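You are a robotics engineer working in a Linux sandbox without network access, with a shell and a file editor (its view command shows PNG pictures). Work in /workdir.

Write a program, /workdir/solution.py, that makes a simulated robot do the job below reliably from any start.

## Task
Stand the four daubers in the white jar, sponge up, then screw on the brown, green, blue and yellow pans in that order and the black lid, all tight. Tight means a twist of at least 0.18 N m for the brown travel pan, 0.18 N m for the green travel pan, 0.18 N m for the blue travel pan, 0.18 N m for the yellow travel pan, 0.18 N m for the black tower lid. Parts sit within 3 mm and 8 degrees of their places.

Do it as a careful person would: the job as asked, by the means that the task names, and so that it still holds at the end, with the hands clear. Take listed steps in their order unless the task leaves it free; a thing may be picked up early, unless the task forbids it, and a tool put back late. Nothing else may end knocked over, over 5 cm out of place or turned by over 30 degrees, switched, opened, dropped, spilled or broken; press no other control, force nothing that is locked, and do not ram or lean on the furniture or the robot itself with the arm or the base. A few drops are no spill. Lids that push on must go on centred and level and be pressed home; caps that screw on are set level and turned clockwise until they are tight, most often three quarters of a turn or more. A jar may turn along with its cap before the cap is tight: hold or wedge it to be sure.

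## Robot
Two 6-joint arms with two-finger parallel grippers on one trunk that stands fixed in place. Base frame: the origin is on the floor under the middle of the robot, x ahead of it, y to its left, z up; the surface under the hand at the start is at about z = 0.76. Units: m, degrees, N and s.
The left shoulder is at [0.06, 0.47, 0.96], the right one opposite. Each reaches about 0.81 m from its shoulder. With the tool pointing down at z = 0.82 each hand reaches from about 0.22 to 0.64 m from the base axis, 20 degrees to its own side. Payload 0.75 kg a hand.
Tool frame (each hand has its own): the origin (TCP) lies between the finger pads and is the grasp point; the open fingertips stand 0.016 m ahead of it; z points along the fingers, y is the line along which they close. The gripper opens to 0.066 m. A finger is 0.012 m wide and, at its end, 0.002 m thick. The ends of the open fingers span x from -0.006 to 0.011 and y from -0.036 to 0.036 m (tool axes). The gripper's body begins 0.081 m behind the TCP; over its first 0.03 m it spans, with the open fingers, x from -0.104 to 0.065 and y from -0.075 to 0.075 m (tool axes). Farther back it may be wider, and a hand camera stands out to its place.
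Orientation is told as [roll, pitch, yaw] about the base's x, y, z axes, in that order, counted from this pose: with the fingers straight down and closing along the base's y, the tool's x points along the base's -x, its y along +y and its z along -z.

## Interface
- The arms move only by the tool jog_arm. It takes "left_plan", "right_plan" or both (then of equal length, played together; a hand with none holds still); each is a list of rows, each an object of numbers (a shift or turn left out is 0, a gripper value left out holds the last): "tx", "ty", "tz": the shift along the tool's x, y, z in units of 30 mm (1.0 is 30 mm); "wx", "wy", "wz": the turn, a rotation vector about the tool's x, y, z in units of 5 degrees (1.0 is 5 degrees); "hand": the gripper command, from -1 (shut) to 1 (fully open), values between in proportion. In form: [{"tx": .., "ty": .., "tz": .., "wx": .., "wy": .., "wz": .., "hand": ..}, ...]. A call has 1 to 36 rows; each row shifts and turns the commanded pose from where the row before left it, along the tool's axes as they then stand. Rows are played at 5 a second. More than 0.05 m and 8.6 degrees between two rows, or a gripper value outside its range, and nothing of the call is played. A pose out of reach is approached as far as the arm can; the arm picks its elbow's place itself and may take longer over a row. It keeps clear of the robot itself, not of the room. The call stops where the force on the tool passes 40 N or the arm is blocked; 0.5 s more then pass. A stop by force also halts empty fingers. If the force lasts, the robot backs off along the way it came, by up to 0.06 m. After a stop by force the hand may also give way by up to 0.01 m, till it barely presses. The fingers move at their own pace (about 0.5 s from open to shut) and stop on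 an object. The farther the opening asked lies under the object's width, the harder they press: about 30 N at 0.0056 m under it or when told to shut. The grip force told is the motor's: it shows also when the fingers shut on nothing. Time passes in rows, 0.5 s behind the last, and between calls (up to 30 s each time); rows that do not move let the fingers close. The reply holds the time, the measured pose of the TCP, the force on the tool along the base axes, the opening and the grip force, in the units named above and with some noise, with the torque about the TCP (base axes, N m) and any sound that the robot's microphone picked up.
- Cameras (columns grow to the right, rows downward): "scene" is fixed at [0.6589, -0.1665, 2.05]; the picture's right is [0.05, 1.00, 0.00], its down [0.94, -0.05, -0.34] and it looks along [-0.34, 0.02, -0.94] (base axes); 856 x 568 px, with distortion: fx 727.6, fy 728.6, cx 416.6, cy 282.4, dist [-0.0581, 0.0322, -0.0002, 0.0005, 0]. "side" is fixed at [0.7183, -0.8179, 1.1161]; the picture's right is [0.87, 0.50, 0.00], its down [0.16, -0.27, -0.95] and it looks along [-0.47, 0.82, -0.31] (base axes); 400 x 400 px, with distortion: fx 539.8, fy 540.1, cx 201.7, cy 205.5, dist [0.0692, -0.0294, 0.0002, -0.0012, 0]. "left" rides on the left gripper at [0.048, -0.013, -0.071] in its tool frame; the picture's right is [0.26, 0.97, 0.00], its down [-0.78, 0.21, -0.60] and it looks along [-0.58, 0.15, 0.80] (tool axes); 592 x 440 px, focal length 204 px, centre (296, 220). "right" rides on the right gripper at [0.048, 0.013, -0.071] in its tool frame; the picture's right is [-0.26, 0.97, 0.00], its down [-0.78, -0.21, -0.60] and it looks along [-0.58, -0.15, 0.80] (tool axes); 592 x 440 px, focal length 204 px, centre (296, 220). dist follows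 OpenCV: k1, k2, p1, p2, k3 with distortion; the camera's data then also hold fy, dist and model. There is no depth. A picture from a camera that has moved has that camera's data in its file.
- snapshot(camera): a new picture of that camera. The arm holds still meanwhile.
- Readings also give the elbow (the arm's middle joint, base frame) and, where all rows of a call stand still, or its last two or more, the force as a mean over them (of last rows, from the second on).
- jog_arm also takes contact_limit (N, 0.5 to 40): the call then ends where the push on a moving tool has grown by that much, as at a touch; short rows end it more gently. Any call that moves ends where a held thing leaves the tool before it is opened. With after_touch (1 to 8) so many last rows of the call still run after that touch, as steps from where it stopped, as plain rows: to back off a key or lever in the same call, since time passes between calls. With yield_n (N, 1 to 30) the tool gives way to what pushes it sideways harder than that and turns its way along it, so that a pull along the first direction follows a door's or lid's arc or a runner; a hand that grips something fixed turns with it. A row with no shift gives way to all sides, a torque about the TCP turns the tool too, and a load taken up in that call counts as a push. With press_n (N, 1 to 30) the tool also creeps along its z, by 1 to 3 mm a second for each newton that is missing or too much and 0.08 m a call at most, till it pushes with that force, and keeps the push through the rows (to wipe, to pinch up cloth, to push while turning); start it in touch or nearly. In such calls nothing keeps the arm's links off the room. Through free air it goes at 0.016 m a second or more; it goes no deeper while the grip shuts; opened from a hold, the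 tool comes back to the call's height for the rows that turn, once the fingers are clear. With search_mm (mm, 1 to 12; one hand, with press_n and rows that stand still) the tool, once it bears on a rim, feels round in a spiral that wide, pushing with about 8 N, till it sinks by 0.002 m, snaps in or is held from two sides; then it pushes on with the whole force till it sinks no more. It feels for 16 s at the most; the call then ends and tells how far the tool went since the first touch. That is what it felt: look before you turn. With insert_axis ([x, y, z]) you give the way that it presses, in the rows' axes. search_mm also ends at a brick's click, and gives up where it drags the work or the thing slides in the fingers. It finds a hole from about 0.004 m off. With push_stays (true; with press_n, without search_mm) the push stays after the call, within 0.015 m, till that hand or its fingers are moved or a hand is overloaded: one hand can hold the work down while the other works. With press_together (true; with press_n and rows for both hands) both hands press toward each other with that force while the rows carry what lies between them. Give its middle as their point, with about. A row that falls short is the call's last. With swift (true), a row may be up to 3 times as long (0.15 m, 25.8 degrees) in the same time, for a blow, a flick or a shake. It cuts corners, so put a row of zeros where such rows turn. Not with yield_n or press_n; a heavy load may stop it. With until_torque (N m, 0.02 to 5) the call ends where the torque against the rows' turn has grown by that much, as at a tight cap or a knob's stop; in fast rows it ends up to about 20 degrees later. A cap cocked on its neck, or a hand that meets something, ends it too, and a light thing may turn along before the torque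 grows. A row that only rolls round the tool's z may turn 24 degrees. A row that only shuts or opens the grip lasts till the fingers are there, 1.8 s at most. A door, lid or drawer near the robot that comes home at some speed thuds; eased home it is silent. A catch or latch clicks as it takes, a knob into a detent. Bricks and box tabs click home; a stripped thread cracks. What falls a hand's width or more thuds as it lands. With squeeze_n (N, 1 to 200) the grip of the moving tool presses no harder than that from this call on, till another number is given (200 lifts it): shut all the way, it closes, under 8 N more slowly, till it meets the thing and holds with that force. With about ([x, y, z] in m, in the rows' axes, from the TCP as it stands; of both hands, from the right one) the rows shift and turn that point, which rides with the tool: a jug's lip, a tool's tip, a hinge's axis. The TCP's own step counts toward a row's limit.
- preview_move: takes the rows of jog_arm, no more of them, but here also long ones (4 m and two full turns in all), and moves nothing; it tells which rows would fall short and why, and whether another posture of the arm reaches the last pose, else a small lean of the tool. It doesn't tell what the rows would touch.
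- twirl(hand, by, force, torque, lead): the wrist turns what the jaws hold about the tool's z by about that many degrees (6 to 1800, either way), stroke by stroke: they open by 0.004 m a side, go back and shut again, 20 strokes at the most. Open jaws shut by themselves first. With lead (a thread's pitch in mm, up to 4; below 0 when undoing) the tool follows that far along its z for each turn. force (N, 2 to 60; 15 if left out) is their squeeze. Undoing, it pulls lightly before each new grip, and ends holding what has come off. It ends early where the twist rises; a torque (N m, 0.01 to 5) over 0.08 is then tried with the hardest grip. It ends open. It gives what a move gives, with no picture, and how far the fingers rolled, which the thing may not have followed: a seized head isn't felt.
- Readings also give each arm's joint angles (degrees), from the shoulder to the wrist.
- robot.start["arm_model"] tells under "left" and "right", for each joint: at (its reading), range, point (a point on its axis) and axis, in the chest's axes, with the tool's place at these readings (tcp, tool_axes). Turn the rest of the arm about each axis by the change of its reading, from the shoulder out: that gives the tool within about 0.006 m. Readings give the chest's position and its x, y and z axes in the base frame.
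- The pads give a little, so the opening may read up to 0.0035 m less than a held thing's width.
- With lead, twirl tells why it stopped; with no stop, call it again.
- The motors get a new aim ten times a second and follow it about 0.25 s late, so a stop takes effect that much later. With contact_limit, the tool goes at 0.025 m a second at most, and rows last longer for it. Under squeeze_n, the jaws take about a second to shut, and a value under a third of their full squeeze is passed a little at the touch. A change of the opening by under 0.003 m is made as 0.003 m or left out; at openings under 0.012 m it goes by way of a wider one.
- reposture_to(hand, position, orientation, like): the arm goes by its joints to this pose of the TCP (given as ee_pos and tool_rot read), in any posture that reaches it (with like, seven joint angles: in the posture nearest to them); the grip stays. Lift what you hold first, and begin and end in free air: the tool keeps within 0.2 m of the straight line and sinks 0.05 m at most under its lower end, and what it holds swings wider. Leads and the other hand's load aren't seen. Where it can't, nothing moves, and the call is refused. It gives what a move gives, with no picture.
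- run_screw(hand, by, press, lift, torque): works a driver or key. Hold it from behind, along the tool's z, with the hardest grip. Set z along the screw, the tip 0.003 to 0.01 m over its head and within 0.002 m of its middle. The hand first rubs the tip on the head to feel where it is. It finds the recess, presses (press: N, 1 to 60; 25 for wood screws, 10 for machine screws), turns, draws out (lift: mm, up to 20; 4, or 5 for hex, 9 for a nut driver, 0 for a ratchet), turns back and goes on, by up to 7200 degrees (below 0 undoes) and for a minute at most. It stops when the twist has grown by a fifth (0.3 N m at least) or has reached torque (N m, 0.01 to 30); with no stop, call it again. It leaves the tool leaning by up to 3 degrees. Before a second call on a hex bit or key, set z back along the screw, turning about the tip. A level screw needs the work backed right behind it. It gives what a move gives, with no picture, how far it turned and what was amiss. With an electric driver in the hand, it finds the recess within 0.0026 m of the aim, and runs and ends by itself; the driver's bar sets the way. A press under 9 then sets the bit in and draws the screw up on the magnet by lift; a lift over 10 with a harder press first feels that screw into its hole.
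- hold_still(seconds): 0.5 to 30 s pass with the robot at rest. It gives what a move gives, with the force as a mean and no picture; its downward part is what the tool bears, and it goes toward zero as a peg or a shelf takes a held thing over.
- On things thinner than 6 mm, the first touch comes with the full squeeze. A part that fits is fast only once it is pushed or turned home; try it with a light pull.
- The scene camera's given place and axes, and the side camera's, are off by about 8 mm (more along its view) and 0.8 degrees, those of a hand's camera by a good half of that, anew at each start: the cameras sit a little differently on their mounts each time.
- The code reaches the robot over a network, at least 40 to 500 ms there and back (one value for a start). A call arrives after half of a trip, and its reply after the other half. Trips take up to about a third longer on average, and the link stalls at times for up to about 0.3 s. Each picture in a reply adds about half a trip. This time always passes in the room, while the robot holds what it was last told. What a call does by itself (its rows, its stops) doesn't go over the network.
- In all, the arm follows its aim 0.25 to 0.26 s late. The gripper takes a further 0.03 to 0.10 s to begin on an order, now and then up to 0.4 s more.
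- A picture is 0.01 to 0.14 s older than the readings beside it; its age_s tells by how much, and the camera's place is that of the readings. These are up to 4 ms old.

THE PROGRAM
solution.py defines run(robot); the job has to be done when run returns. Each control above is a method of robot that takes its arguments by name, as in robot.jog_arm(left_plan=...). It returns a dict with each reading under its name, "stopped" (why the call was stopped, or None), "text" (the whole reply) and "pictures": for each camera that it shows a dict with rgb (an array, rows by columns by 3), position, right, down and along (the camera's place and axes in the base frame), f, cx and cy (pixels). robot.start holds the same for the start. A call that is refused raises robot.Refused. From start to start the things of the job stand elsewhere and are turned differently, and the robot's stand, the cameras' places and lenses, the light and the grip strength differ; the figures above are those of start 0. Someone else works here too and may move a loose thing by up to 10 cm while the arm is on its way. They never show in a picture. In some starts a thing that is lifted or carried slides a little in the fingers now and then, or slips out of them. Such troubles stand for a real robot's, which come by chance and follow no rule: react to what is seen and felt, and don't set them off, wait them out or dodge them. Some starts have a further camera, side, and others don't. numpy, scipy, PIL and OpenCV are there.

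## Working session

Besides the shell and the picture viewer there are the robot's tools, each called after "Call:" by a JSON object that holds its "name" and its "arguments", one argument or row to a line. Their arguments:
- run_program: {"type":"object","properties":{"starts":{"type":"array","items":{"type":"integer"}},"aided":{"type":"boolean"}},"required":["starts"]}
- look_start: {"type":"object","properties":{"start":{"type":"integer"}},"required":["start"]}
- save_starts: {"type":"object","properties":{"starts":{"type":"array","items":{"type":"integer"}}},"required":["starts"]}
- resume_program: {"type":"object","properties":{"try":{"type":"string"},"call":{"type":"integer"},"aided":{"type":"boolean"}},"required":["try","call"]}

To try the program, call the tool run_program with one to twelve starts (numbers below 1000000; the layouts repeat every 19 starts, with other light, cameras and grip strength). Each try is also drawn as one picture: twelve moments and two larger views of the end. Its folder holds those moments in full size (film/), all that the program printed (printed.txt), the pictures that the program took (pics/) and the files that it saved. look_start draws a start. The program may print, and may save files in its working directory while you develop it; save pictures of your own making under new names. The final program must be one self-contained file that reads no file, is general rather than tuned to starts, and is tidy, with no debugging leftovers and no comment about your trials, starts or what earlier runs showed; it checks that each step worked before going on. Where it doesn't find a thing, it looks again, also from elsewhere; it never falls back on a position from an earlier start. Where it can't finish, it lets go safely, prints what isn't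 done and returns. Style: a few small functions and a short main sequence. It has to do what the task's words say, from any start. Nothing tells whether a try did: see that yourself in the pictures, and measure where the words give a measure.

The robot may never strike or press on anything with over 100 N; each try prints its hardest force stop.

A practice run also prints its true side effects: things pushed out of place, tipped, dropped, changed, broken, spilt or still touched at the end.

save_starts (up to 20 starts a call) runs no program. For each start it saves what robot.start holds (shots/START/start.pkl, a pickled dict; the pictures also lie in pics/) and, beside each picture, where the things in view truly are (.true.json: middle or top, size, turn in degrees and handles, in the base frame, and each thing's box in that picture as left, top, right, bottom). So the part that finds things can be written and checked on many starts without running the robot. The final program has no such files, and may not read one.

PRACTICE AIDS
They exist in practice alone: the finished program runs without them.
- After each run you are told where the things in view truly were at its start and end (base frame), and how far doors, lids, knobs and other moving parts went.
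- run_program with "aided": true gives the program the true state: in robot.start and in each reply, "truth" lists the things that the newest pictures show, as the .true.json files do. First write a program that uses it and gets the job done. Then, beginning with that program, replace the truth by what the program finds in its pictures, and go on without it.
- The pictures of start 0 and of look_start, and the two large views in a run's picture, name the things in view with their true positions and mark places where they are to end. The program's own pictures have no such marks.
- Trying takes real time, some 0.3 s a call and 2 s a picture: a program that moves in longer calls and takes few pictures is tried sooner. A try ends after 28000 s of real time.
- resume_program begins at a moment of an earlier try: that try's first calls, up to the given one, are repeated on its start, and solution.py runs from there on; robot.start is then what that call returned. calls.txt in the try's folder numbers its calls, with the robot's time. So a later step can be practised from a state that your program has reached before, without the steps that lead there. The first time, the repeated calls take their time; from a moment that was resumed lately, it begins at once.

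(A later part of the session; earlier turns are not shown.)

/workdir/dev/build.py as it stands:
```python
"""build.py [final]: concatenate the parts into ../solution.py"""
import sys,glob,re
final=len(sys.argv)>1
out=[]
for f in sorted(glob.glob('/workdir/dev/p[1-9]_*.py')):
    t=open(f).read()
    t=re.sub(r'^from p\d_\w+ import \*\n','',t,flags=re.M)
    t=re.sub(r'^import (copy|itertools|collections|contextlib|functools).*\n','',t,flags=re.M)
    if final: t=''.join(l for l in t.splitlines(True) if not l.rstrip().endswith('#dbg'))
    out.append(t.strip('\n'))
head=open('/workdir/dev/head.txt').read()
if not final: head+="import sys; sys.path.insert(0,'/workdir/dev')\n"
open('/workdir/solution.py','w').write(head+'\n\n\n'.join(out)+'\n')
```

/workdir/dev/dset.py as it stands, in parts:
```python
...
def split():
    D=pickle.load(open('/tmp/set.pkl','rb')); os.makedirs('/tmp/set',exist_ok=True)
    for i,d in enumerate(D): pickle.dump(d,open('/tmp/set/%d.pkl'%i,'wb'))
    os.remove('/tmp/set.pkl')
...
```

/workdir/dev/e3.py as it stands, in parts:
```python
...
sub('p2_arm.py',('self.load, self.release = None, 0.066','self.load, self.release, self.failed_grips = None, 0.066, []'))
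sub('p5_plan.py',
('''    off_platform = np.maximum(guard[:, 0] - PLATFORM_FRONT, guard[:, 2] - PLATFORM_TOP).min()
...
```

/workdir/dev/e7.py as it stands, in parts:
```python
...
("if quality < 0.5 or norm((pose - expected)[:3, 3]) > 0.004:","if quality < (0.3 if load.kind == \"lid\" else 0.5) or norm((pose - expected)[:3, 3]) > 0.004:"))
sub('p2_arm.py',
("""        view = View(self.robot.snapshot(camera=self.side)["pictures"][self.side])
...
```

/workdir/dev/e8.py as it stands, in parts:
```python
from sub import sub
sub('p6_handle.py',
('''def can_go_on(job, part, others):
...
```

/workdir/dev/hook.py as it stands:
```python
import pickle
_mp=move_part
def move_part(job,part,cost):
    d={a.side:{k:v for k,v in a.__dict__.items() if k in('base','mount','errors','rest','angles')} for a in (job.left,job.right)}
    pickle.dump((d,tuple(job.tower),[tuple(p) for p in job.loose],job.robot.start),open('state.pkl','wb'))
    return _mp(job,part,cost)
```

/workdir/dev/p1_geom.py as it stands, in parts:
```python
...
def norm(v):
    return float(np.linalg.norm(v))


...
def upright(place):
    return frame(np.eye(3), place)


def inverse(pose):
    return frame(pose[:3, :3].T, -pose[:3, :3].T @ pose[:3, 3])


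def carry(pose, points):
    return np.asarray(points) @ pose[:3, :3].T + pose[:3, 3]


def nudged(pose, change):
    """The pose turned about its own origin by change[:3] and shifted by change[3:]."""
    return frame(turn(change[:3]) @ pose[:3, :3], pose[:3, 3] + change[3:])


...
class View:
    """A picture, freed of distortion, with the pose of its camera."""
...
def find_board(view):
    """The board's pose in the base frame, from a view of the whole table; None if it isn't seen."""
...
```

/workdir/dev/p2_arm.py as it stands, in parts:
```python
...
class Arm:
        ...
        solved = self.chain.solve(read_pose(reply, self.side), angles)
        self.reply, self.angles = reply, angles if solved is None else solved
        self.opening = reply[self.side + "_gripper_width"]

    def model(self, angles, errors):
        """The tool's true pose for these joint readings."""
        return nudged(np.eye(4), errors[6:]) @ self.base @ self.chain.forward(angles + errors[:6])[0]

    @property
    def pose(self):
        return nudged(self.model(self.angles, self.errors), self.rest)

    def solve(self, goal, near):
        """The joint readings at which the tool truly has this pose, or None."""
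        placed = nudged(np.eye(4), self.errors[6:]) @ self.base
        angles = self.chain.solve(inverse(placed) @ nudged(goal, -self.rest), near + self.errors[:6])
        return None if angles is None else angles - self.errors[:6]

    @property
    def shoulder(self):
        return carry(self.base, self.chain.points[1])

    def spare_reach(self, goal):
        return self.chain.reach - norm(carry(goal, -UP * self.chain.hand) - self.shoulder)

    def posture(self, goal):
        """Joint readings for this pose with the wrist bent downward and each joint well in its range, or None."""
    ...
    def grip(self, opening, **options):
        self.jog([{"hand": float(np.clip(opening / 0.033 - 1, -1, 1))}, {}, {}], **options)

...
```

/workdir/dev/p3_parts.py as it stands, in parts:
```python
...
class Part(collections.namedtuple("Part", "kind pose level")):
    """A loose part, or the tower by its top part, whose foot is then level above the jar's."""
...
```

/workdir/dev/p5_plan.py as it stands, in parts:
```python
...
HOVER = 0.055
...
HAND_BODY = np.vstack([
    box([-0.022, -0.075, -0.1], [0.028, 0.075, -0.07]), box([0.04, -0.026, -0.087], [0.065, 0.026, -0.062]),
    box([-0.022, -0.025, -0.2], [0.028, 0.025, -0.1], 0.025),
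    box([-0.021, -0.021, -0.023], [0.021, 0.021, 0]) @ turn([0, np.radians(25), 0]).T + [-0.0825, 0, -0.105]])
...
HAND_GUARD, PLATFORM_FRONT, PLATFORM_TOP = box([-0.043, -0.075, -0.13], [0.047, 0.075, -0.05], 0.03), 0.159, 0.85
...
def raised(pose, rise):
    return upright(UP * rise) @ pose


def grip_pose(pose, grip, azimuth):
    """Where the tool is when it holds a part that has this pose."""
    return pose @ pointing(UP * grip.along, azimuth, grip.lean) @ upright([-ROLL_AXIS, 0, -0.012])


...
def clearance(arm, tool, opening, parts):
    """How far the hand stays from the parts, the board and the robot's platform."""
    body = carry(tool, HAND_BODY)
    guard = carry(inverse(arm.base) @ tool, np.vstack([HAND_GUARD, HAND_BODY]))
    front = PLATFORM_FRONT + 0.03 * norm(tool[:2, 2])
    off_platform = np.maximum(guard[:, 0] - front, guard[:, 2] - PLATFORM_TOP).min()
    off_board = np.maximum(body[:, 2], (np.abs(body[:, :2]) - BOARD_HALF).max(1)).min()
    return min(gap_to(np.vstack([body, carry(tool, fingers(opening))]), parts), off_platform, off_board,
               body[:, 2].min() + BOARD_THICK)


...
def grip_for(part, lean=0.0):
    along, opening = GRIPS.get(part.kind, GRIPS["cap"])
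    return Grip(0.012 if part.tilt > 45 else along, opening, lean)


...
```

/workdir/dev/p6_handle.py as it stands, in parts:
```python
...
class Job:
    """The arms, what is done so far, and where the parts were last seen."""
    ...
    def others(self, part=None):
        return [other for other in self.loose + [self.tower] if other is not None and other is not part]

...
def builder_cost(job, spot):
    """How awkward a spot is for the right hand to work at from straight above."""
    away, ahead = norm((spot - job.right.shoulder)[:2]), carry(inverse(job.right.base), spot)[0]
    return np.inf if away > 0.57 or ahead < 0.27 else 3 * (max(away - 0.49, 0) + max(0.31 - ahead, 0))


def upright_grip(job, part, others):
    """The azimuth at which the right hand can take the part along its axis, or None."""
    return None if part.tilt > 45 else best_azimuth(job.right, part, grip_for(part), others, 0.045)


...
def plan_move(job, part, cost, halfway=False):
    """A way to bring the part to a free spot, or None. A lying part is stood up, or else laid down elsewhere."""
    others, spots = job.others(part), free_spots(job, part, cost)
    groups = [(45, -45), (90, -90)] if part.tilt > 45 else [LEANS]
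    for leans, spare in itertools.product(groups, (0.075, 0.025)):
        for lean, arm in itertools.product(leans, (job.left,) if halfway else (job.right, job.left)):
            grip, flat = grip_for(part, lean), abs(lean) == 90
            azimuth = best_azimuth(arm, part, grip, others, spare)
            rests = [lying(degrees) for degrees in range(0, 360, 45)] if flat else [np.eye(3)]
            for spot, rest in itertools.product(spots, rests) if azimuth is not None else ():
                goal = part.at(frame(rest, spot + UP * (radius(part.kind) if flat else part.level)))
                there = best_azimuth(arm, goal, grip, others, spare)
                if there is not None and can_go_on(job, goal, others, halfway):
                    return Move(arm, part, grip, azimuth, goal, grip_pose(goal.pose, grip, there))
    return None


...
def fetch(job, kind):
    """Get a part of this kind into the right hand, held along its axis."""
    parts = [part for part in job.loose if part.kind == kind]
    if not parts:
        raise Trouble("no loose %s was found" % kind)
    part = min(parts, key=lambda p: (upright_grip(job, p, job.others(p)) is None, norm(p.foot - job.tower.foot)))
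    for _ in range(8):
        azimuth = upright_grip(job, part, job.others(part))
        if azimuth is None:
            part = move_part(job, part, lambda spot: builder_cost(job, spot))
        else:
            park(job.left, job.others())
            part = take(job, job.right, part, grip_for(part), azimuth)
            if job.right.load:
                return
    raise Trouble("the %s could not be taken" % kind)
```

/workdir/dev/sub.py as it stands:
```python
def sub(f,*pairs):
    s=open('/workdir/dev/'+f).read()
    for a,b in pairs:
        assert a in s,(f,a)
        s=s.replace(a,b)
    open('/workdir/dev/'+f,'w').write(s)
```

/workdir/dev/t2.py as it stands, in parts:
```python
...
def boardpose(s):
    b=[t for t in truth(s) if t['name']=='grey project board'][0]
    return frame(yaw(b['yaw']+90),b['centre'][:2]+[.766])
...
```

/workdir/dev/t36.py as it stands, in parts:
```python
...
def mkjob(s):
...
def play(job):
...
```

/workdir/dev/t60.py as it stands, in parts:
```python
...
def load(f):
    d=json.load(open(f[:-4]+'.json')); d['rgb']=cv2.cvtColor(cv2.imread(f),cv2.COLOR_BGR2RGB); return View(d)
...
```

Call:
{"name": "run_program", "arguments": {
  "starts": [215],
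  "aided": true
}}

```text
start 215: the program ran to its end; ended at 122 s after 47 calls; force stops 0; side effects: none; picture: runs/058_start215/film.png
truly, at the start (base frame, m): white dauber jar middle [0.381, -0.093, 0.783], turned -44.0 degrees; dauber middle [0.222, -0.106, 0.767], turned 95.0 degrees; dauber middle [0.341, 0.098, 0.78], turned -112.0 degrees; dauber middle [0.426, 0.194, 0.78], turned -17.0 degrees; dauber middle [0.426, 0.062, 0.78], turned 127.0 degrees; brown travel pan middle [0.457, -0.272, 0.775], turned -97.0 degrees; green travel pan middle [0.364, 0.162, 0.775], turned 65.0 degrees; blue travel pan middle [0.464, -0.15, 0.775], turned 81.0 degrees; yellow travel pan middle [0.27, -0.04, 0.775], turned 58.0 degrees; black tower lid middle [0.354, -0.305, 0.771], turned 77.0 degrees; grey project board middle [0.352, -0.035, 0.763], turned -89.0 degrees; fine red paintbrush middle [0.574, -0.041, 0.768], turned -33.0 degrees; landscape card middle [0.698, -0.088, 0.767], turned -136.0 degrees; glass craft mat middle [0.69, -0.033, 0.762], turned -90.0 degrees; red rubber stamp strip middle [0.677, -0.294, 0.762], turned -99.0 degrees; cloud stencil pack middle [0.672, -0.274, 0.764], turned -81.0 degrees
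truly, at the end (base frame, m): white dauber jar middle [0.381, -0.093, 0.783], turned -44.0 degrees; dauber middle [0.222, -0.106, 0.767], turned 95.0 degrees; dauber middle [0.341, 0.098, 0.78], turned -112.0 degrees; dauber middle [0.426, 0.194, 0.78], turned -17.0 degrees; dauber middle [0.426, 0.062, 0.78], turned 127.0 degrees; brown travel pan middle [0.457, -0.272, 0.775], turned -97.0 degrees; green travel pan middle [0.364, 0.162, 0.775], turned 65.0 degrees; blue travel pan middle [0.464, -0.15, 0.775], turned 81.0 degrees; yellow travel pan middle [0.27, -0.04, 0.775], turned 58.0 degrees; black tower lid middle [0.354, -0.305, 0.771], turned 77.0 degrees; blue card offcut middle [0.565, 0.47, 0.76], turned 14.0 degrees; navy card middle [0.59, -0.47, 0.76], turned -4.0 degrees
Trouble: there is no way to move the dauber
Trouble: there is no way to move the dauber
Trouble: there is no way to move the dauber
Trouble: there is no way to move the dauber
Not done: 4 daubers are not in the jar; not on and tight: brown, green, blue, yellow, lid.
```

```bash
cd /workdir/dev; rm hook.py; python build.py final; grep -E "survey|calib" ../runs/058_start215/dbg.txt; cat > t71.py <<'E'
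from p7_job import *; import pickle,t2
class R: pass
def state(run):
    d,tower,loose,start=pickle.load(open('/workdir/runs/%s/state.pkl'%run,'rb')); r=R(); r.start=start; job=Job(r)
    job.left.__dict__.update(d['left']); job.right.__dict__.update(d['right']); job.tower=Part(*tower); job.loose=[Part(*p) for p in loose]; return job
if __name__=='__main__':
    job=state('058_start215'); part=[p for p in job.loose if p.tilt>45][0]; print(sh(part.pose))
    B=t2.boardpose(6)
    for arm in (job.right,job.left):
        print(arm.side,'base',inverse(arm.base)[:3,3]*1e3,'true',B[:3,3]*1e3, 'dauber in base',carry(inverse(arm.base),part.foot)*1e3,carry(inverse(nudged(np.eye(4),arm.errors[6:])@arm.base),part.foot)*1e3,carry(B,part.foot)*1e3)
        for lean in (45,-45,90,-90):
            g=grip_for(part,lean)
            for az in range(0,360,10):
                tool=grip_pose(part.pose,g,az)
                if tool[2,2]>-.5 or abs(tool[2,1])>.4: continue
                guard=carry(inverse(arm.base)@tool,np.vstack([HAND_GUARD,HAND_BODY])); front=PLATFORM_FRONT+0.03*norm(tool[:2,2])
                print('  ',lean,az,'spare %.3f'%arm.spare_reach(tool),'plat %.1f'%(1e3*np.maximum(guard[:,0]-front,guard[:,2]-PLATFORM_TOP).min()),'clear %.1f'%(1e3*clearance(arm,tool,g.opening,job.others(part))),[arm.posture(raised(tool,r)) is not None for r in (0,HOVER+.015)])
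E
python t71.py | head -70
```

```text
calibrated left 3 3 [-5.8  2.2 11.7] [ 0.2  0.  -0.1 -4.3 -1.8  1.1  0.  -0.1  0.3] [-28.3 -10.9  -1.7]
calibrated right 3 3 [-7.2  2.4  3.8] [ 0.1 -0.2 -0.1 -0.8  0.5 -2.4  0.1 -0.   0.3] [-12.2  -1.9  -0.1]
survey jar[ 27 -59] bro[ 101 -240] gre[ 17 196] blu[ 110 -117] yel[-82  -3] lid[  -5 -270]t8 dau[76 95] dau[ 80 227] dau[ -8 133] dau[-118  -66]t89
survey jar[ 27 -59] bro[ 101 -240] gre[ 17 196] blu[ 110 -117] yel[-82  -3] lid[  -5 -269]t10 dau[76 95] dau[ 80 227] dau[ -8 133] dau[-118  -66]t89
survey jar[ 27 -59] bro[ 102 -242] yel[-82  -3] dau[-117  -67]t89 lid[  -5 -270]t8 blu[ 109 -118] dau[76 95] gre[ 17 196] dau[ 81 227] dau[ -8 133]
survey jar[ 27 -59] bro[ 101 -240] gre[ 17 196] blu[ 110 -117] yel[-82  -3] lid[  -5 -270]t8 dau[76 95] dau[ 80 227] dau[ -8 133] dau[-118  -66]t89
[-117.6  -66.     1.3] tilt [-57.   -5.5]
right base [338. -38. 766.] true [352. -35. 766.] dauber in base [ 222.8 -108.   767.3] [ 236.  -105.3  766.7] [ 235.6 -103.   767.3]
   45 0 spare 0.262 plat -80.2 clear -80.2 [True, True]
   45 10 spare 0.237 plat -83.9 clear -83.9 [True, True]
   45 20 spare 0.211 plat -87.5 clear -87.5 [True, True]
   45 340 spare 0.310 plat -87.5 clear -87.5 [True, True]
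   45 350 spare 0.287 plat -83.9 clear -83.9 [True, True]
   -45 160 spare 0.312 plat -72.6 clear -72.6 [False, True]
   -45 170 spare 0.288 plat -69.5 clear -69.5 [True, True]
   -45 180 spare 0.262 plat -68.4 clear -68.4 [True, True]
   -45 190 spare 0.236 plat -73.1 clear -73.1 [True, True]
   -45 200 spare 0.210 plat -75.5 clear -75.5 [True, True]
   90 0 spare 0.216 plat -3.5 clear -3.5 [True, True]
   90 10 spare 0.184 plat -9.9 clear -9.9 [True, True]
   90 20 spare 0.152 plat -17.1 clear -17.1 [True, True]
   90 340 spare 0.277 plat -7.3 clear -7.3 [True, True]
   90 350 spare 0.248 plat -7.1 clear -7.1 [True, True]
   -90 160 spare 0.274 plat -15.0 clear -15.0 [True, True]
   -90 170 spare 0.244 plat -11.1 clear -11.1 [True, True]
   -90 180 spare 0.213 plat -8.7 clear -8.7 [True, True]
   -90 190 spare 0.181 plat -14.4 clear -14.4 [True, True]
   -90 200 spare 0.150 plat -22.1 clear -22.1 [True, True]
left base [338. -38. 766.] true [352. -35. 766.] dauber in base [ 222.8 -108.   767.3] [253.6 -97.7 767.8] [ 235.6 -103.   767.3]
   45 0 spare 0.005 plat -80.2 clear -80.2 [False, True]
   45 10 spare 0.030 plat -83.9 clear -83.9 [True, True]
   45 20 spare 0.054 plat -87.5 clear -87.5 [True, True]
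   45 340 spare -0.046 plat -87.5 clear -87.5 [False, False]
   45 350 spare -0.021 plat -83.9 clear -83.9 [False, False]
   -45 160 spare -0.046 plat -72.6 clear -72.6 [False, False]
   -45 170 spare -0.021 plat -69.5 clear -69.5 [False, False]
   -45 180 spare 0.006 plat -68.4 clear -68.4 [False, True]
   -45 190 spare 0.032 plat -73.1 clear -73.1 [True, True]
   -45 200 spare 0.056 plat -75.5 clear -75.5 [True, True]
   90 0 spare 0.007 plat -3.5 clear -3.5 [False, True]
   90 10 spare 0.044 plat -9.9 clear -9.9 [True, True]
   90 20 spare 0.079 plat -17.1 clear -17.1 [True, True]
   90 340 spare -0.065 plat -7.3 clear -7.3 [False, False]
   90 350 spare -0.029 plat -7.1 clear -7.1 [False, False]
   -90 160 spare -0.065 plat -15.0 clear -15.0 [False, False]
   -90 170 spare -0.030 plat -11.1 clear -11.1 [False, False]
   -90 180 spare 0.006 plat -8.7 clear -8.7 [False, False]
   -90 190 spare 0.043 plat -14.4 clear -14.4 [True, True]
   -90 200 spare 0.078 plat -22.1 clear -22.1 [True, True]
```

```bash
cd /workdir/dev; cat > t72.py <<'E'
from show import *; import glob,re,t2,pickle
out=[]
for f in sorted(glob.glob('/workdir/runs/0[345]*/dbg.txt')):
    a=f.split('/')[-2]; L=[l for l in open(f) if l.startswith('calibrated')]
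    if int(a[:3])<37 or len(L)!=2: continue
    fh=open(f[:-7]+'log.pkl','rb')
    while True:
        name,kw,r=pickle.load(fh)
        if name=='snapshot': break
    v=View(r['pictures']['scene']); B=find_board(v); s=int(re.search(r'start(\d+)',a)[1]); T=t2.boardpose(s%19); P=np.array([-.11,0,0])
    row=[(carry(B,P)-carry(T,P))[0]]
    for l in L:
        g=[np.array(x.split(),float) for x in re.findall(r'\[([^\]]*)\]',l)]; e=np.r_[np.radians(g[1][6:]),g[2]/1e3]
        row.append((carry(inverse(nudged(np.eye(4),e)@inverse(B)),P)-carry(T,P))[0])
    out.append((s,*np.round(np.array(row)*1e3)))
out=np.array(sorted(set(out))); print(out.astype(int).T); print(out[:,1:].mean(0),out[:,1:].std(0),out[:,2:].mean(1).std(),out[:,1:].mean(1).std())
E
python t72.py
```

```text
[[ 13  16  19  24  24  25  25  29  31  31  35  40  40  41  42  45  46  47  48  49  52  53  53  54  55  56  58 204 209 215]
 [ 19 -14   3   0   0  16  16 -13 -11 -11  10 -10 -10 -21  -2   4  -3  -2   5   2   5   5   5   4  -9   6 -12   5  -9 -14]
 [ -5  -4  -4  11  11  15  16   2  11  11  -2  -6  -5   3   3  -5  -4   3   3  -1   1   4   5  -3 -15   0   3   0  -1  14]
 [  1  -6   3 -10  -9  -1  -1  -8  -6  -5  -6   2   3  -8  -6   3 -11   1  -6 -13  -6  -4  -5  -5  -2 -13   2  -6  -2  -2]]
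[-1.2  2.  -4.2] [9.8 7.1 4.6] 3.9031682287882776 4.416705101160512
```

```bash
cd /workdir/dev; grep -n "\.base" p?_*.py; python - <<'E'
from sub import sub
sub('p2_arm.py',
('''    def solve(self, goal, near):
        """The joint readings at which the tool truly has this pose, or None."""
        placed = nudged(np.eye(4), self.errors[6:]) @ self.base
        angles = self.chain.solve(inverse(placed) @ nudged(goal, -self.rest), near + self.errors[:6])
''','''    @property
    def stand(self):
        """The pose of the robot's base, as calibrated so far."""
        return nudged(np.eye(4), self.errors[6:]) @ self.base

    def solve(self, goal, near):
        """The joint readings at which the tool truly has this pose, or None."""
        angles = self.chain.solve(inverse(self.stand) @ nudged(goal, -self.rest), near + self.errors[:6])
'''),
('return carry(self.base, self.chain.points[1])','return carry(self.stand, self.chain.points[1])'))
sub('p5_plan.py',('carry(inverse(arm.base) @ tool,','carry(inverse(arm.stand) @ tool,'))
sub('p6_handle.py',
('carry(inverse(job.right.base), spot)[0]','carry(inverse(job.right.stand), spot)[0]'),
('groups = [(45, -45), (90, -90)] if','groups = [(45, -45), (90, -90), (105, -105, 75, -75)] if'),
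('grip_for(part, lean), abs(lean) == 90','grip_for(part, lean), abs(lean) > 60'),
('''    """Get a part of this kind into the right hand, held along its axis."""''','''    """Get a part of this kind into the right hand, held along its axis: the handiest, or after a trouble another."""'''),
('''    part = min(parts, key=lambda p: (upright_grip(job, p, job.others(p)) is None, norm(p.foot - job.tower.foot)))
''','''    parts.sort(key=lambda p: (upright_grip(job, p, job.others(p)) is None, norm(p.foot - job.tower.foot)))
    part = parts[job.retries % len(parts)]
'''))
E
cat > t73.py <<'E'
from t71 import *; import t36,sys
job=state('058_start215'); t36.play(job)
for s in (6,3,14,5):
  for dx in (-.02,-.012,.012):
    job=t36.mkjob(s)
    for a in (job.left,job.right): a.base=upright([-dx,0,0])@a.base
    print(s,dx,end=''); t36.play(job)
E
python t73.py | cut -c1-260
```

```text
p2_arm.py:123:        self.base, self.mount = upright(-UP * BOARD_TOP), MOUNTS[side]
p2_arm.py:137:        return nudged(np.eye(4), errors[6:]) @ self.base @ self.chain.forward(angles + errors[:6])[0]
p2_arm.py:145:        placed = nudged(np.eye(4), self.errors[6:]) @ self.base
p2_arm.py:151:        return carry(self.base, self.chain.points[1])
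p5_plan.py:67:    guard = carry(inverse(arm.base) @ tool, np.vstack([HAND_GUARD, HAND_BODY]))
p6_handle.py:36:    goal = arm.base @ pointing([0.24, arm.sign * 0.44, 1.03], 0)
p6_handle.py:90:            arm.base = inverse(board)
p6_handle.py:261:    away, ahead = norm((spot - job.right.shoulder)[:2]), carry(inverse(job.right.base), spot)[0]
 [dau r90 [ -45 -105] R0.41] [dau r-45 [ -45 -105] R0.41] [dau l12 [-30   0] R0.51] [dau l0 [-30  44] R0.54] [dau l0 [-30  44] R0.54] [gre l0 [-30  44] R0.54] 4s
6 -0.02 [dau r105 [ -15 -135] R0.40] [dau r45 [ -15 -135] R0.40] [dau l12 [-15   0] R0.50] [dau l0 [-15  44] R0.54] [dau l0 [-15  44] R0.54] [gre l0 [-15  44] R0.54] 4s
6 -0.012 [dau r90 [ -30 -120] R0.40] [dau r45 [ -30 -120] R0.40] [dau l12 [-15   0] R0.51] [dau l0 [-30  44] R0.54] [dau l0 [-30  44] R0.54] [gre l0 [-15  44] R0.55] 4s
6 0.012 [dau r90 [-45 -90] R0.43] [dau r-45 [-45 -90] R0.43] [dau l12 [-15  14] R0.53] [dau l0 [-45  44] R0.54] [dau l0 [-45  44] R0.54] [gre l0 [-45  59] R0.56] 4s
3 -0.02 [dau r90 [ -60 -210] R0.34] [dau r45 [ -60 -210] R0.34] [dau l24 [-75   0] R0.50] [gre l0 [-75  29] R0.53] [yel l12 [-60  29] R0.53] 2s
3 -0.012 [dau r90 [ -75 -120] R0.40] [dau r-45 [ -75 -120] R0.40] [dau l24 [-75   0] R0.50] [gre l0 [-75  44] R0.54] [yel l12 [-75  29] R0.53] 2s
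3 0.012 [dau r90 [ -75 -120] R0.42] [dau r45 [ -75 -120] R0.42] [dau l24 [-75   0] R0.51] [dau r24 [ -45 -225] R0.37] [gre l0 [-75  44] R0.55] [yel l24 [-75  29] R0.54] 3s
14 -0.02 [jar l24 [-30 -15] R0.50] [dau r90 [ 15 -90] R0.47] [dau r45 [ 15 -90] R0.47] [dau r90 [ 15 -90] R0.47] [dau r45 [ 15 -90] R0.47] [dau l12 [-75  14] R0.50] [gre l0 [-75  59] R0.54] [yel l12 [-75  44] R0.53] [lid r24 [  45 -105] R0.49] 4s
14 -0.012 [jar l36 [-30 -30] R0.49] [dau r90 [ -75 -180] R0.35] [dau r45 [ -75 -180] R0.35] [dau r90 [ 30 -90] R0.49] [dau r45 [  30 -105] R0.48] [dau l24 [-75   0] R0.49] [gre l0 [-75  59] R0.55] [yel l12 [-75  29] R0.52] [lid r24 [  45 -120] R0.48] 4s
14 0.012 [jar l36 [-45 -30] R0.50] [dau r90 [ -75 -180] R0.37] [dau r45 [ -75 -180] R0.37] [dau r90 [  15 -105] R0.49] [dau r45 [  15 -120] R0.48] [dau l24 [-75  14] R0.52] [gre l12 [-75  29] R0.53] [yel l24 [-75  29] R0.53] [lid r24 [  30 -120] R0.49] 4s
5 -0.02 [dau r90 [  30 -195] R0.39] [dau r-45 [  30 -195] R0.39] [dau l0 [-60  74] R0.54] [yel l0 [-60  74] R0.54] 2s
5 -0.012 [dau r90 [  30 -195] R0.40] [dau r45 [  30 -195] R0.40] [dau l0 [-75  59] R0.53] [yel l0 [-60  74] R0.55] 2s
5 0.012 [dau r90 [  30 -195] R0.42] [dau r45 [  30 -195] R0.42] [dau l0 [-75  74] R0.55] [gre r24 [ -60 -105] R0.41] [yel l0 [-75  74] R0.55] 2s
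```

```bash
cd /workdir/dev; cat > t74.py <<'E'
from t71 import *; import t36,sys,io,contextlib
for s in range(int(sys.argv[1]),19,2):
  for d in ((-.015,0),(.015,0),(0,.015),(0,-.015)):
    job=t36.mkjob(s)
    for a in (job.left,job.right): a.base=upright([-d[0],-d[1],0])@a.base
    o=io.StringIO()
    with contextlib.redirect_stdout(o): t36.play(job)
    if 'TROUBLE' in o.getvalue() or int(o.getvalue().split()[-1][:-1])>12: print(s,d,o.getvalue().strip()[-200:])
print('ok')
E
(OMP_NUM_THREADS=1 python t74.py 0 & OMP_NUM_THREADS=1 python t74.py 1; wait)
cat > hook.py <<'E'
_ba=best_azimuth
def best_azimuth(arm,part,grip,others,spare):
    return None if abs(grip.lean)==90 else _ba(arm,part,grip,others,spare)
_ns=next_step
def next_step(job):
    if job.daubers_in>0 and all(p.tilt<45 for p in job.loose): raise SystemExit
    _ns(job)
E
python build.py
```

```text
13 (0.015, 0) [yel r24 [ -75 -105] R0.40] [jar l36 [-75  59] R0.51] [dau r36 [ 15 -75] R0.49] [gre l24 [-75 164] R0.60] [gre r24 [-15 -30] R0.49] [lid r36 [  0 -60] R0.49] 18s
ok
ok
```

Call:
{"name": "run_program", "arguments": {
  "starts": [215,25,41],
  "aided": true
}}

```text
start 215: the program ran to its end; ended at 225 s after 124 calls; force stops 0; side effects: none; picture: runs/059_start215/film.png
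truly, at the start (base frame, m): white dauber jar middle [0.381, -0.093, 0.783], turned -44.0 degrees; dauber middle [0.222, -0.106, 0.767], turned 95.0 degrees; dauber middle [0.341, 0.098, 0.78], turned -112.0 degrees; dauber middle [0.426, 0.194, 0.78], turned -17.0 degrees; dauber middle [0.426, 0.062, 0.78], turned 127.0 degrees; brown travel pan middle [0.457, -0.272, 0.775], turned -97.0 degrees; green travel pan middle [0.364, 0.162, 0.775], turned 65.0 degrees; blue travel pan middle [0.464, -0.15, 0.775], turned 81.0 degrees; yellow travel pan middle [0.27, -0.04, 0.775], turned 58.0 degrees; black tower lid middle [0.354, -0.305, 0.771], turned 77.0 degrees; grey project board middle [0.352, -0.035, 0.763], turned -89.0 degrees; fine red paintbrush middle [0.574, -0.041, 0.768], turned -33.0 degrees; landscape card middle [0.698, -0.088, 0.767], turned -136.0 degrees; glass craft mat middle [0.69, -0.033, 0.762], turned -90.0 degrees; red rubber stamp strip middle [0.677, -0.294, 0.762], turned -99.0 degrees; cloud stencil pack middle [0.672, -0.274, 0.764], turned -81.0 degrees
truly, at the end (base frame, m): white dauber jar middle [0.382, -0.092, 0.783], turned -44.0 degrees; dauber middle [0.385, -0.077, 0.784], turned 151.0 degrees; dauber middle [0.341, 0.098, 0.78], turned -112.0 degrees; dauber middle [0.426, 0.194, 0.78], turned -17.0 degrees; dauber middle [0.426, 0.062, 0.78], turned 127.0 degrees; brown travel pan middle [0.457, -0.272, 0.775], turned -97.0 degrees; green travel pan middle [0.364, 0.162, 0.775], turned 65.0 degrees; blue travel pan middle [0.464, -0.15, 0.775], turned 81.0 degrees; yellow travel pan middle [0.27, -0.04, 0.775], turned 58.0 degrees; black tower lid middle [0.354, -0.305, 0.771], turned 77.0 degrees; navy card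 middle [0.59, -0.47, 0.76], turned -4.0 degrees

start 25: the program ran to its end; ended at 258 s after 120 calls; force stops 0; side effects: none; picture: runs/059_start25/film.png
truly, at the start (base frame, m): white dauber jar middle [0.381, -0.093, 0.783], turned -44.0 degrees; dauber middle [0.222, -0.106, 0.767], turned 95.0 degrees; dauber middle [0.341, 0.098, 0.78], turned -112.0 degrees; dauber middle [0.426, 0.194, 0.78], turned -17.0 degrees; dauber middle [0.426, 0.062, 0.78], turned 127.0 degrees; brown travel pan middle [0.457, -0.272, 0.775], turned -97.0 degrees; green travel pan middle [0.364, 0.162, 0.775], turned 65.0 degrees; blue travel pan middle [0.464, -0.15, 0.775], turned 81.0 degrees; yellow travel pan middle [0.27, -0.04, 0.775], turned 58.0 degrees; black tower lid middle [0.354, -0.305, 0.771], turned 77.0 degrees; grey project board middle [0.352, -0.035, 0.763], turned -89.0 degrees; fine red paintbrush middle [0.574, -0.041, 0.768], turned -33.0 degrees; empty cellophane sleeve middle [0.642, 0.299, 0.76], its own corners [[0.569, 0.324, 0.76], [0.589, 0.242, 0.761], [0.715, 0.274, 0.762], [0.695, 0.356, 0.762]], 100% lying open
truly, at the end (base frame, m): white dauber jar middle [0.38, -0.092, 0.783], turned -44.0 degrees; dauber middle [0.379, -0.079, 0.784], turned -46.0 degrees; dauber middle [0.34, 0.099, 0.78], turned -112.0 degrees; dauber middle [0.426, 0.195, 0.78], turned -17.0 degrees; dauber middle [0.425, 0.063, 0.78], turned 127.0 degrees; brown travel pan middle [0.457, -0.272, 0.775], turned -97.0 degrees; green travel pan middle [0.364, 0.163, 0.775], turned 65.0 degrees; blue travel pan middle [0.463, -0.149, 0.775], turned 81.0 degrees; yellow travel pan middle [0.27, -0.039, 0.775], turned 58.0 degrees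; black tower lid middle [0.354, -0.305, 0.771], turned 78.0 degrees; blue card offcut middle [0.565, 0.47, 0.76], turned 14.0 degrees

start 41: the program ran to its end; ended at 379 s after 174 calls; force stops 0; side effects: none; picture: runs/059_start41/film.png
truly, at the start (base frame, m): white dauber jar middle [0.347, -0.073, 0.783], turned -15.0 degrees; dauber middle [0.261, -0.1, 0.767], turned 91.0 degrees; dauber middle [0.424, -0.096, 0.78], turned -28.0 degrees; dauber middle [0.526, -0.156, 0.774], turned -180.0 degrees; dauber middle [0.48, 0.039, 0.78], turned 126.0 degrees; brown travel pan middle [0.514, -0.238, 0.774], turned 92.0 degrees; green travel pan middle [0.32, 0.146, 0.775], turned -118.0 degrees; blue travel pan middle [0.395, -0.18, 0.775], turned 89.0 degrees; yellow travel pan middle [0.498, 0.112, 0.775], turned 0.0 degrees; black tower lid middle [0.438, -0.273, 0.773], turned 71.0 degrees; grey project board middle [0.395, -0.033, 0.763], turned -90.0 degrees; fine red paintbrush middle [0.624, -0.091, 0.768], turned -33.0 degrees
truly, at the end (base frame, m): white dauber jar middle [0.348, -0.072, 0.783], turned -14.0 degrees; dauber middle [0.356, -0.084, 0.784], turned 69.0 degrees; dauber middle [0.362, -0.066, 0.784], turned -28.0 degrees; dauber middle [0.341, -0.058, 0.784], turned 124.0 degrees; dauber middle [0.48, 0.039, 0.78], turned 126.0 degrees; brown travel pan middle [0.514, -0.238, 0.774], turned 92.0 degrees; green travel pan middle [0.32, 0.146, 0.775], turned -118.0 degrees; blue travel pan middle [0.395, -0.18, 0.775], turned 89.0 degrees; yellow travel pan middle [0.498, 0.112, 0.775], turned 0.0 degrees; black tower lid middle [0.438, -0.273, 0.773], turned 71.0 degrees; blue card offcut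 middle [0.615, 0.42, 0.76], turned 14.0 degrees
```

```bash
cd /workdir/dev; rm hook.py; python build.py final; python check_final.py; for s in 215 25 41; do echo == $s; grep -E "^move|seen dauber|still|grip|load|down|TROUBLE" ../runs/059_start$s/dbg.txt | head -22 | cut -c1-130; done
```

```text
lines 1679 long [] left []
unused [] []
undefined set()
== 215
move dauber right Grip(along=0.012, opening=0.026, lean=105) 0 to [ -30.  -120.     7.2]
   still dauber q 0.79 colour 0.48 [ 0.3 -0.4 -0. ]
   seen dauber [-117.3  -66.9    1.2] tilt [-57.2  -3.6] moved [ 0.3 -0.4 -0. ]
   grip 0.0136 12.3 [0.2 1.7 1.3]
   load 10 [15.8  0.3  9.9] tilt [-55.8  -0. ] was [14.8  0.  10.2] tilt [-55.4  -0.2] q 0.95
   down 0.4
move dauber left Grip(along=0.012, opening=0.026, lean=45) 350 to [ -30. -120.    0.]
   still dauber q 1.00 colour 0.89 [-1.1  2.1  0. ]
   seen dauber [ -31.1 -117.9    7.3] tilt [ 0.6 57.3] moved [-1.1  2.1  0. ]
   grip 0.0133 16.2 [-1.3  0.1  1.6]
   load 12 [10.4  0.9 23. ] tilt [-41.5   0.6] was [10.2 -0.1 22. ] tilt [-40.5   0.7] q 0.93
   down -0.6
   still dauber q 0.91 colour 0.84 [-2.5 -0.2  0. ]
   seen dauber [ -32.5 -120.2    0. ] tilt [ 0.1 -0. ] moved [-2.5 -0.2  0. ]
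   grip 0.0136 13.4 [0.9 0.1 0.8]
   load 14 [ 3.9  0.  31.1] tilt [0.  0.1] was [ 3.9 -0.  31.3] tilt [-0.1  0.1] q 1.00
   load 15 [ 3.9  0.2 31. ] tilt [0.2 0.2] was [ 3.9  0.  31.1] tilt [0.  0.1] q 1.00
   load 16 [ 3.9  0.2 30.9] tilt [0.3 0.1] was [ 3.9  0.2 31. ] tilt [0.2 0.2] q 0.98
== 25
move dauber right Grip(along=0.012, opening=0.026, lean=105) 0 to [ -30.  -120.     7.2]
   still dauber q 0.90 colour 0.50 [-0.1  1.1  0. ]
   seen dauber [-117.2  -67.     1.3] tilt [-57.2  -3.7] moved [-0.1  1.2  0. ]
   grip 0.0135 12.7 [-0.3  0.5 -0.1]
   load 10 [15.2  0.2  8.5] tilt [-55.6  -0. ] was [14.3  0.   8.8] tilt [-55.3  -0.2] q 1.00
   down 0.4
move dauber right Grip(along=0.012, opening=0.026, lean=-45) 160 to [ -30. -120.    0.]
   still dauber q 0.98 colour 0.80 [ 0.   0.2 -0. ]
   seen dauber [ -30.  -119.8    7.2] tilt [-40.3 -40.7] moved [-0.   0.2 -0. ]
   grip 0.0135 13.0 [ 3.1 -0.6  0.7]
   load 12 [-1.9 -0.  21.2] tilt [40.3  0.5] was [-2.4 -0.1 21.3] tilt [40.2  0.3] q 1.00
   down 0.4
   still dauber q 0.89 colour 0.83 [0.9 0.1 0. ]
   seen dauber [ -29.1 -119.9    0. ] tilt [0. 0.] moved [0.9 0.1 0. ]
   grip 0.0135 13.4 [ 1.3 -1.2  0.4]
   load 14 [ 4.8 -0.3 30.9] tilt [-0.1  0.1] was [ 4.4 -0.  30.9] tilt [-0.3  0. ] q 1.00
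   load 15 [ 4.9 -0.1 30.9] tilt [-0.   0.1] was [ 4.8 -0.3 30.9] tilt [-0.1  0.1] q 1.00
   load 16 [ 4.8 -0.1 30.9] tilt [0.1 0.1] was [ 4.9 -0.1 30.9] tilt [-0.   0.1] q 0.99
== 41
   still dauber q 0.83 colour 0.86 [-0.8  1.  -0. ]
   seen dauber [ 29.2 -63.3  -0. ] tilt [-0.  0.] moved [-0.8  1.  -0. ]
   grip 0.0137 12.9 [ 0.7 -0.2  0. ]
   load 10 [ 2.9  0.  30.3] tilt [-0.4  0.1] was [ 3.7 -0.  30.5] tilt [-0.2  0.1] q 1.00
   load 11 [ 3.1  0.1 30.2] tilt [-0.5  0.1] was [ 2.9  0.  30.3] tilt [-0.4  0.1] q 1.00
   load 12 [ 3.1  0.  30.1] tilt [-0.6  0.1] was [ 3.1  0.1 30.2] tilt [-0.5  0.1] q 1.00
   still dauber q 0.95 colour 0.64 [-0.6  0.1 -0. ]
   seen dauber [ 131.3 -122.8   -6. ] tilt [0. 0.] moved [-0.6  0.1 -0. ]
   grip 0.0137 13.3 [ 1.   0.7 -0.4]
   load 16 [ 4.2  0.1 30.1] tilt [-0.1 -0.2] was [ 4.   0.1 30.1] tilt [-0.  -0.2] q 1.00
   load 17 [ 4.3  0.1 30. ] tilt [-0.1 -0.2] was [ 4.2  0.1 30.1] tilt [-0.1 -0.2] q 0.98
   load 18 [ 4.3  0.1 29.9] tilt [-0.1 -0.2] was [ 4.3  0.1 30. ] tilt [-0.1 -0.2] q 1.00
move dauber right Grip(along=0.012, opening=0.026, lean=105) 0 to [ -75.  -120.     7.2]
   still dauber q 1.00 colour 0.49 [ 0.3 -0.   0.1]
   seen dauber [-119.5  -68.     1.3] tilt [-57.3  -1.8] moved [0.3 0.  0.1]
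   grip 0.0134 12.9 [ 0.4  0.5 -0.1]
   load 22 [15.3 -0.5  8.7] tilt [-55.5   0.3] was [15.   0.   8.8] tilt [-55.3  -0.1] q 1.00
   down 0.3
move dauber right Grip(along=0.012, opening=0.026, lean=-45) 180 to [ -75. -120.    0.]
   still dauber q 0.98 colour 0.78 [ 1.4  1.4 -0. ]
   seen dauber [ -73.6 -118.6    7.2] tilt [57.3 -0.9] moved [ 1.4  1.4 -0. ]
   grip 0.0134 12.8 [-0.2  0.6  0.4]
```

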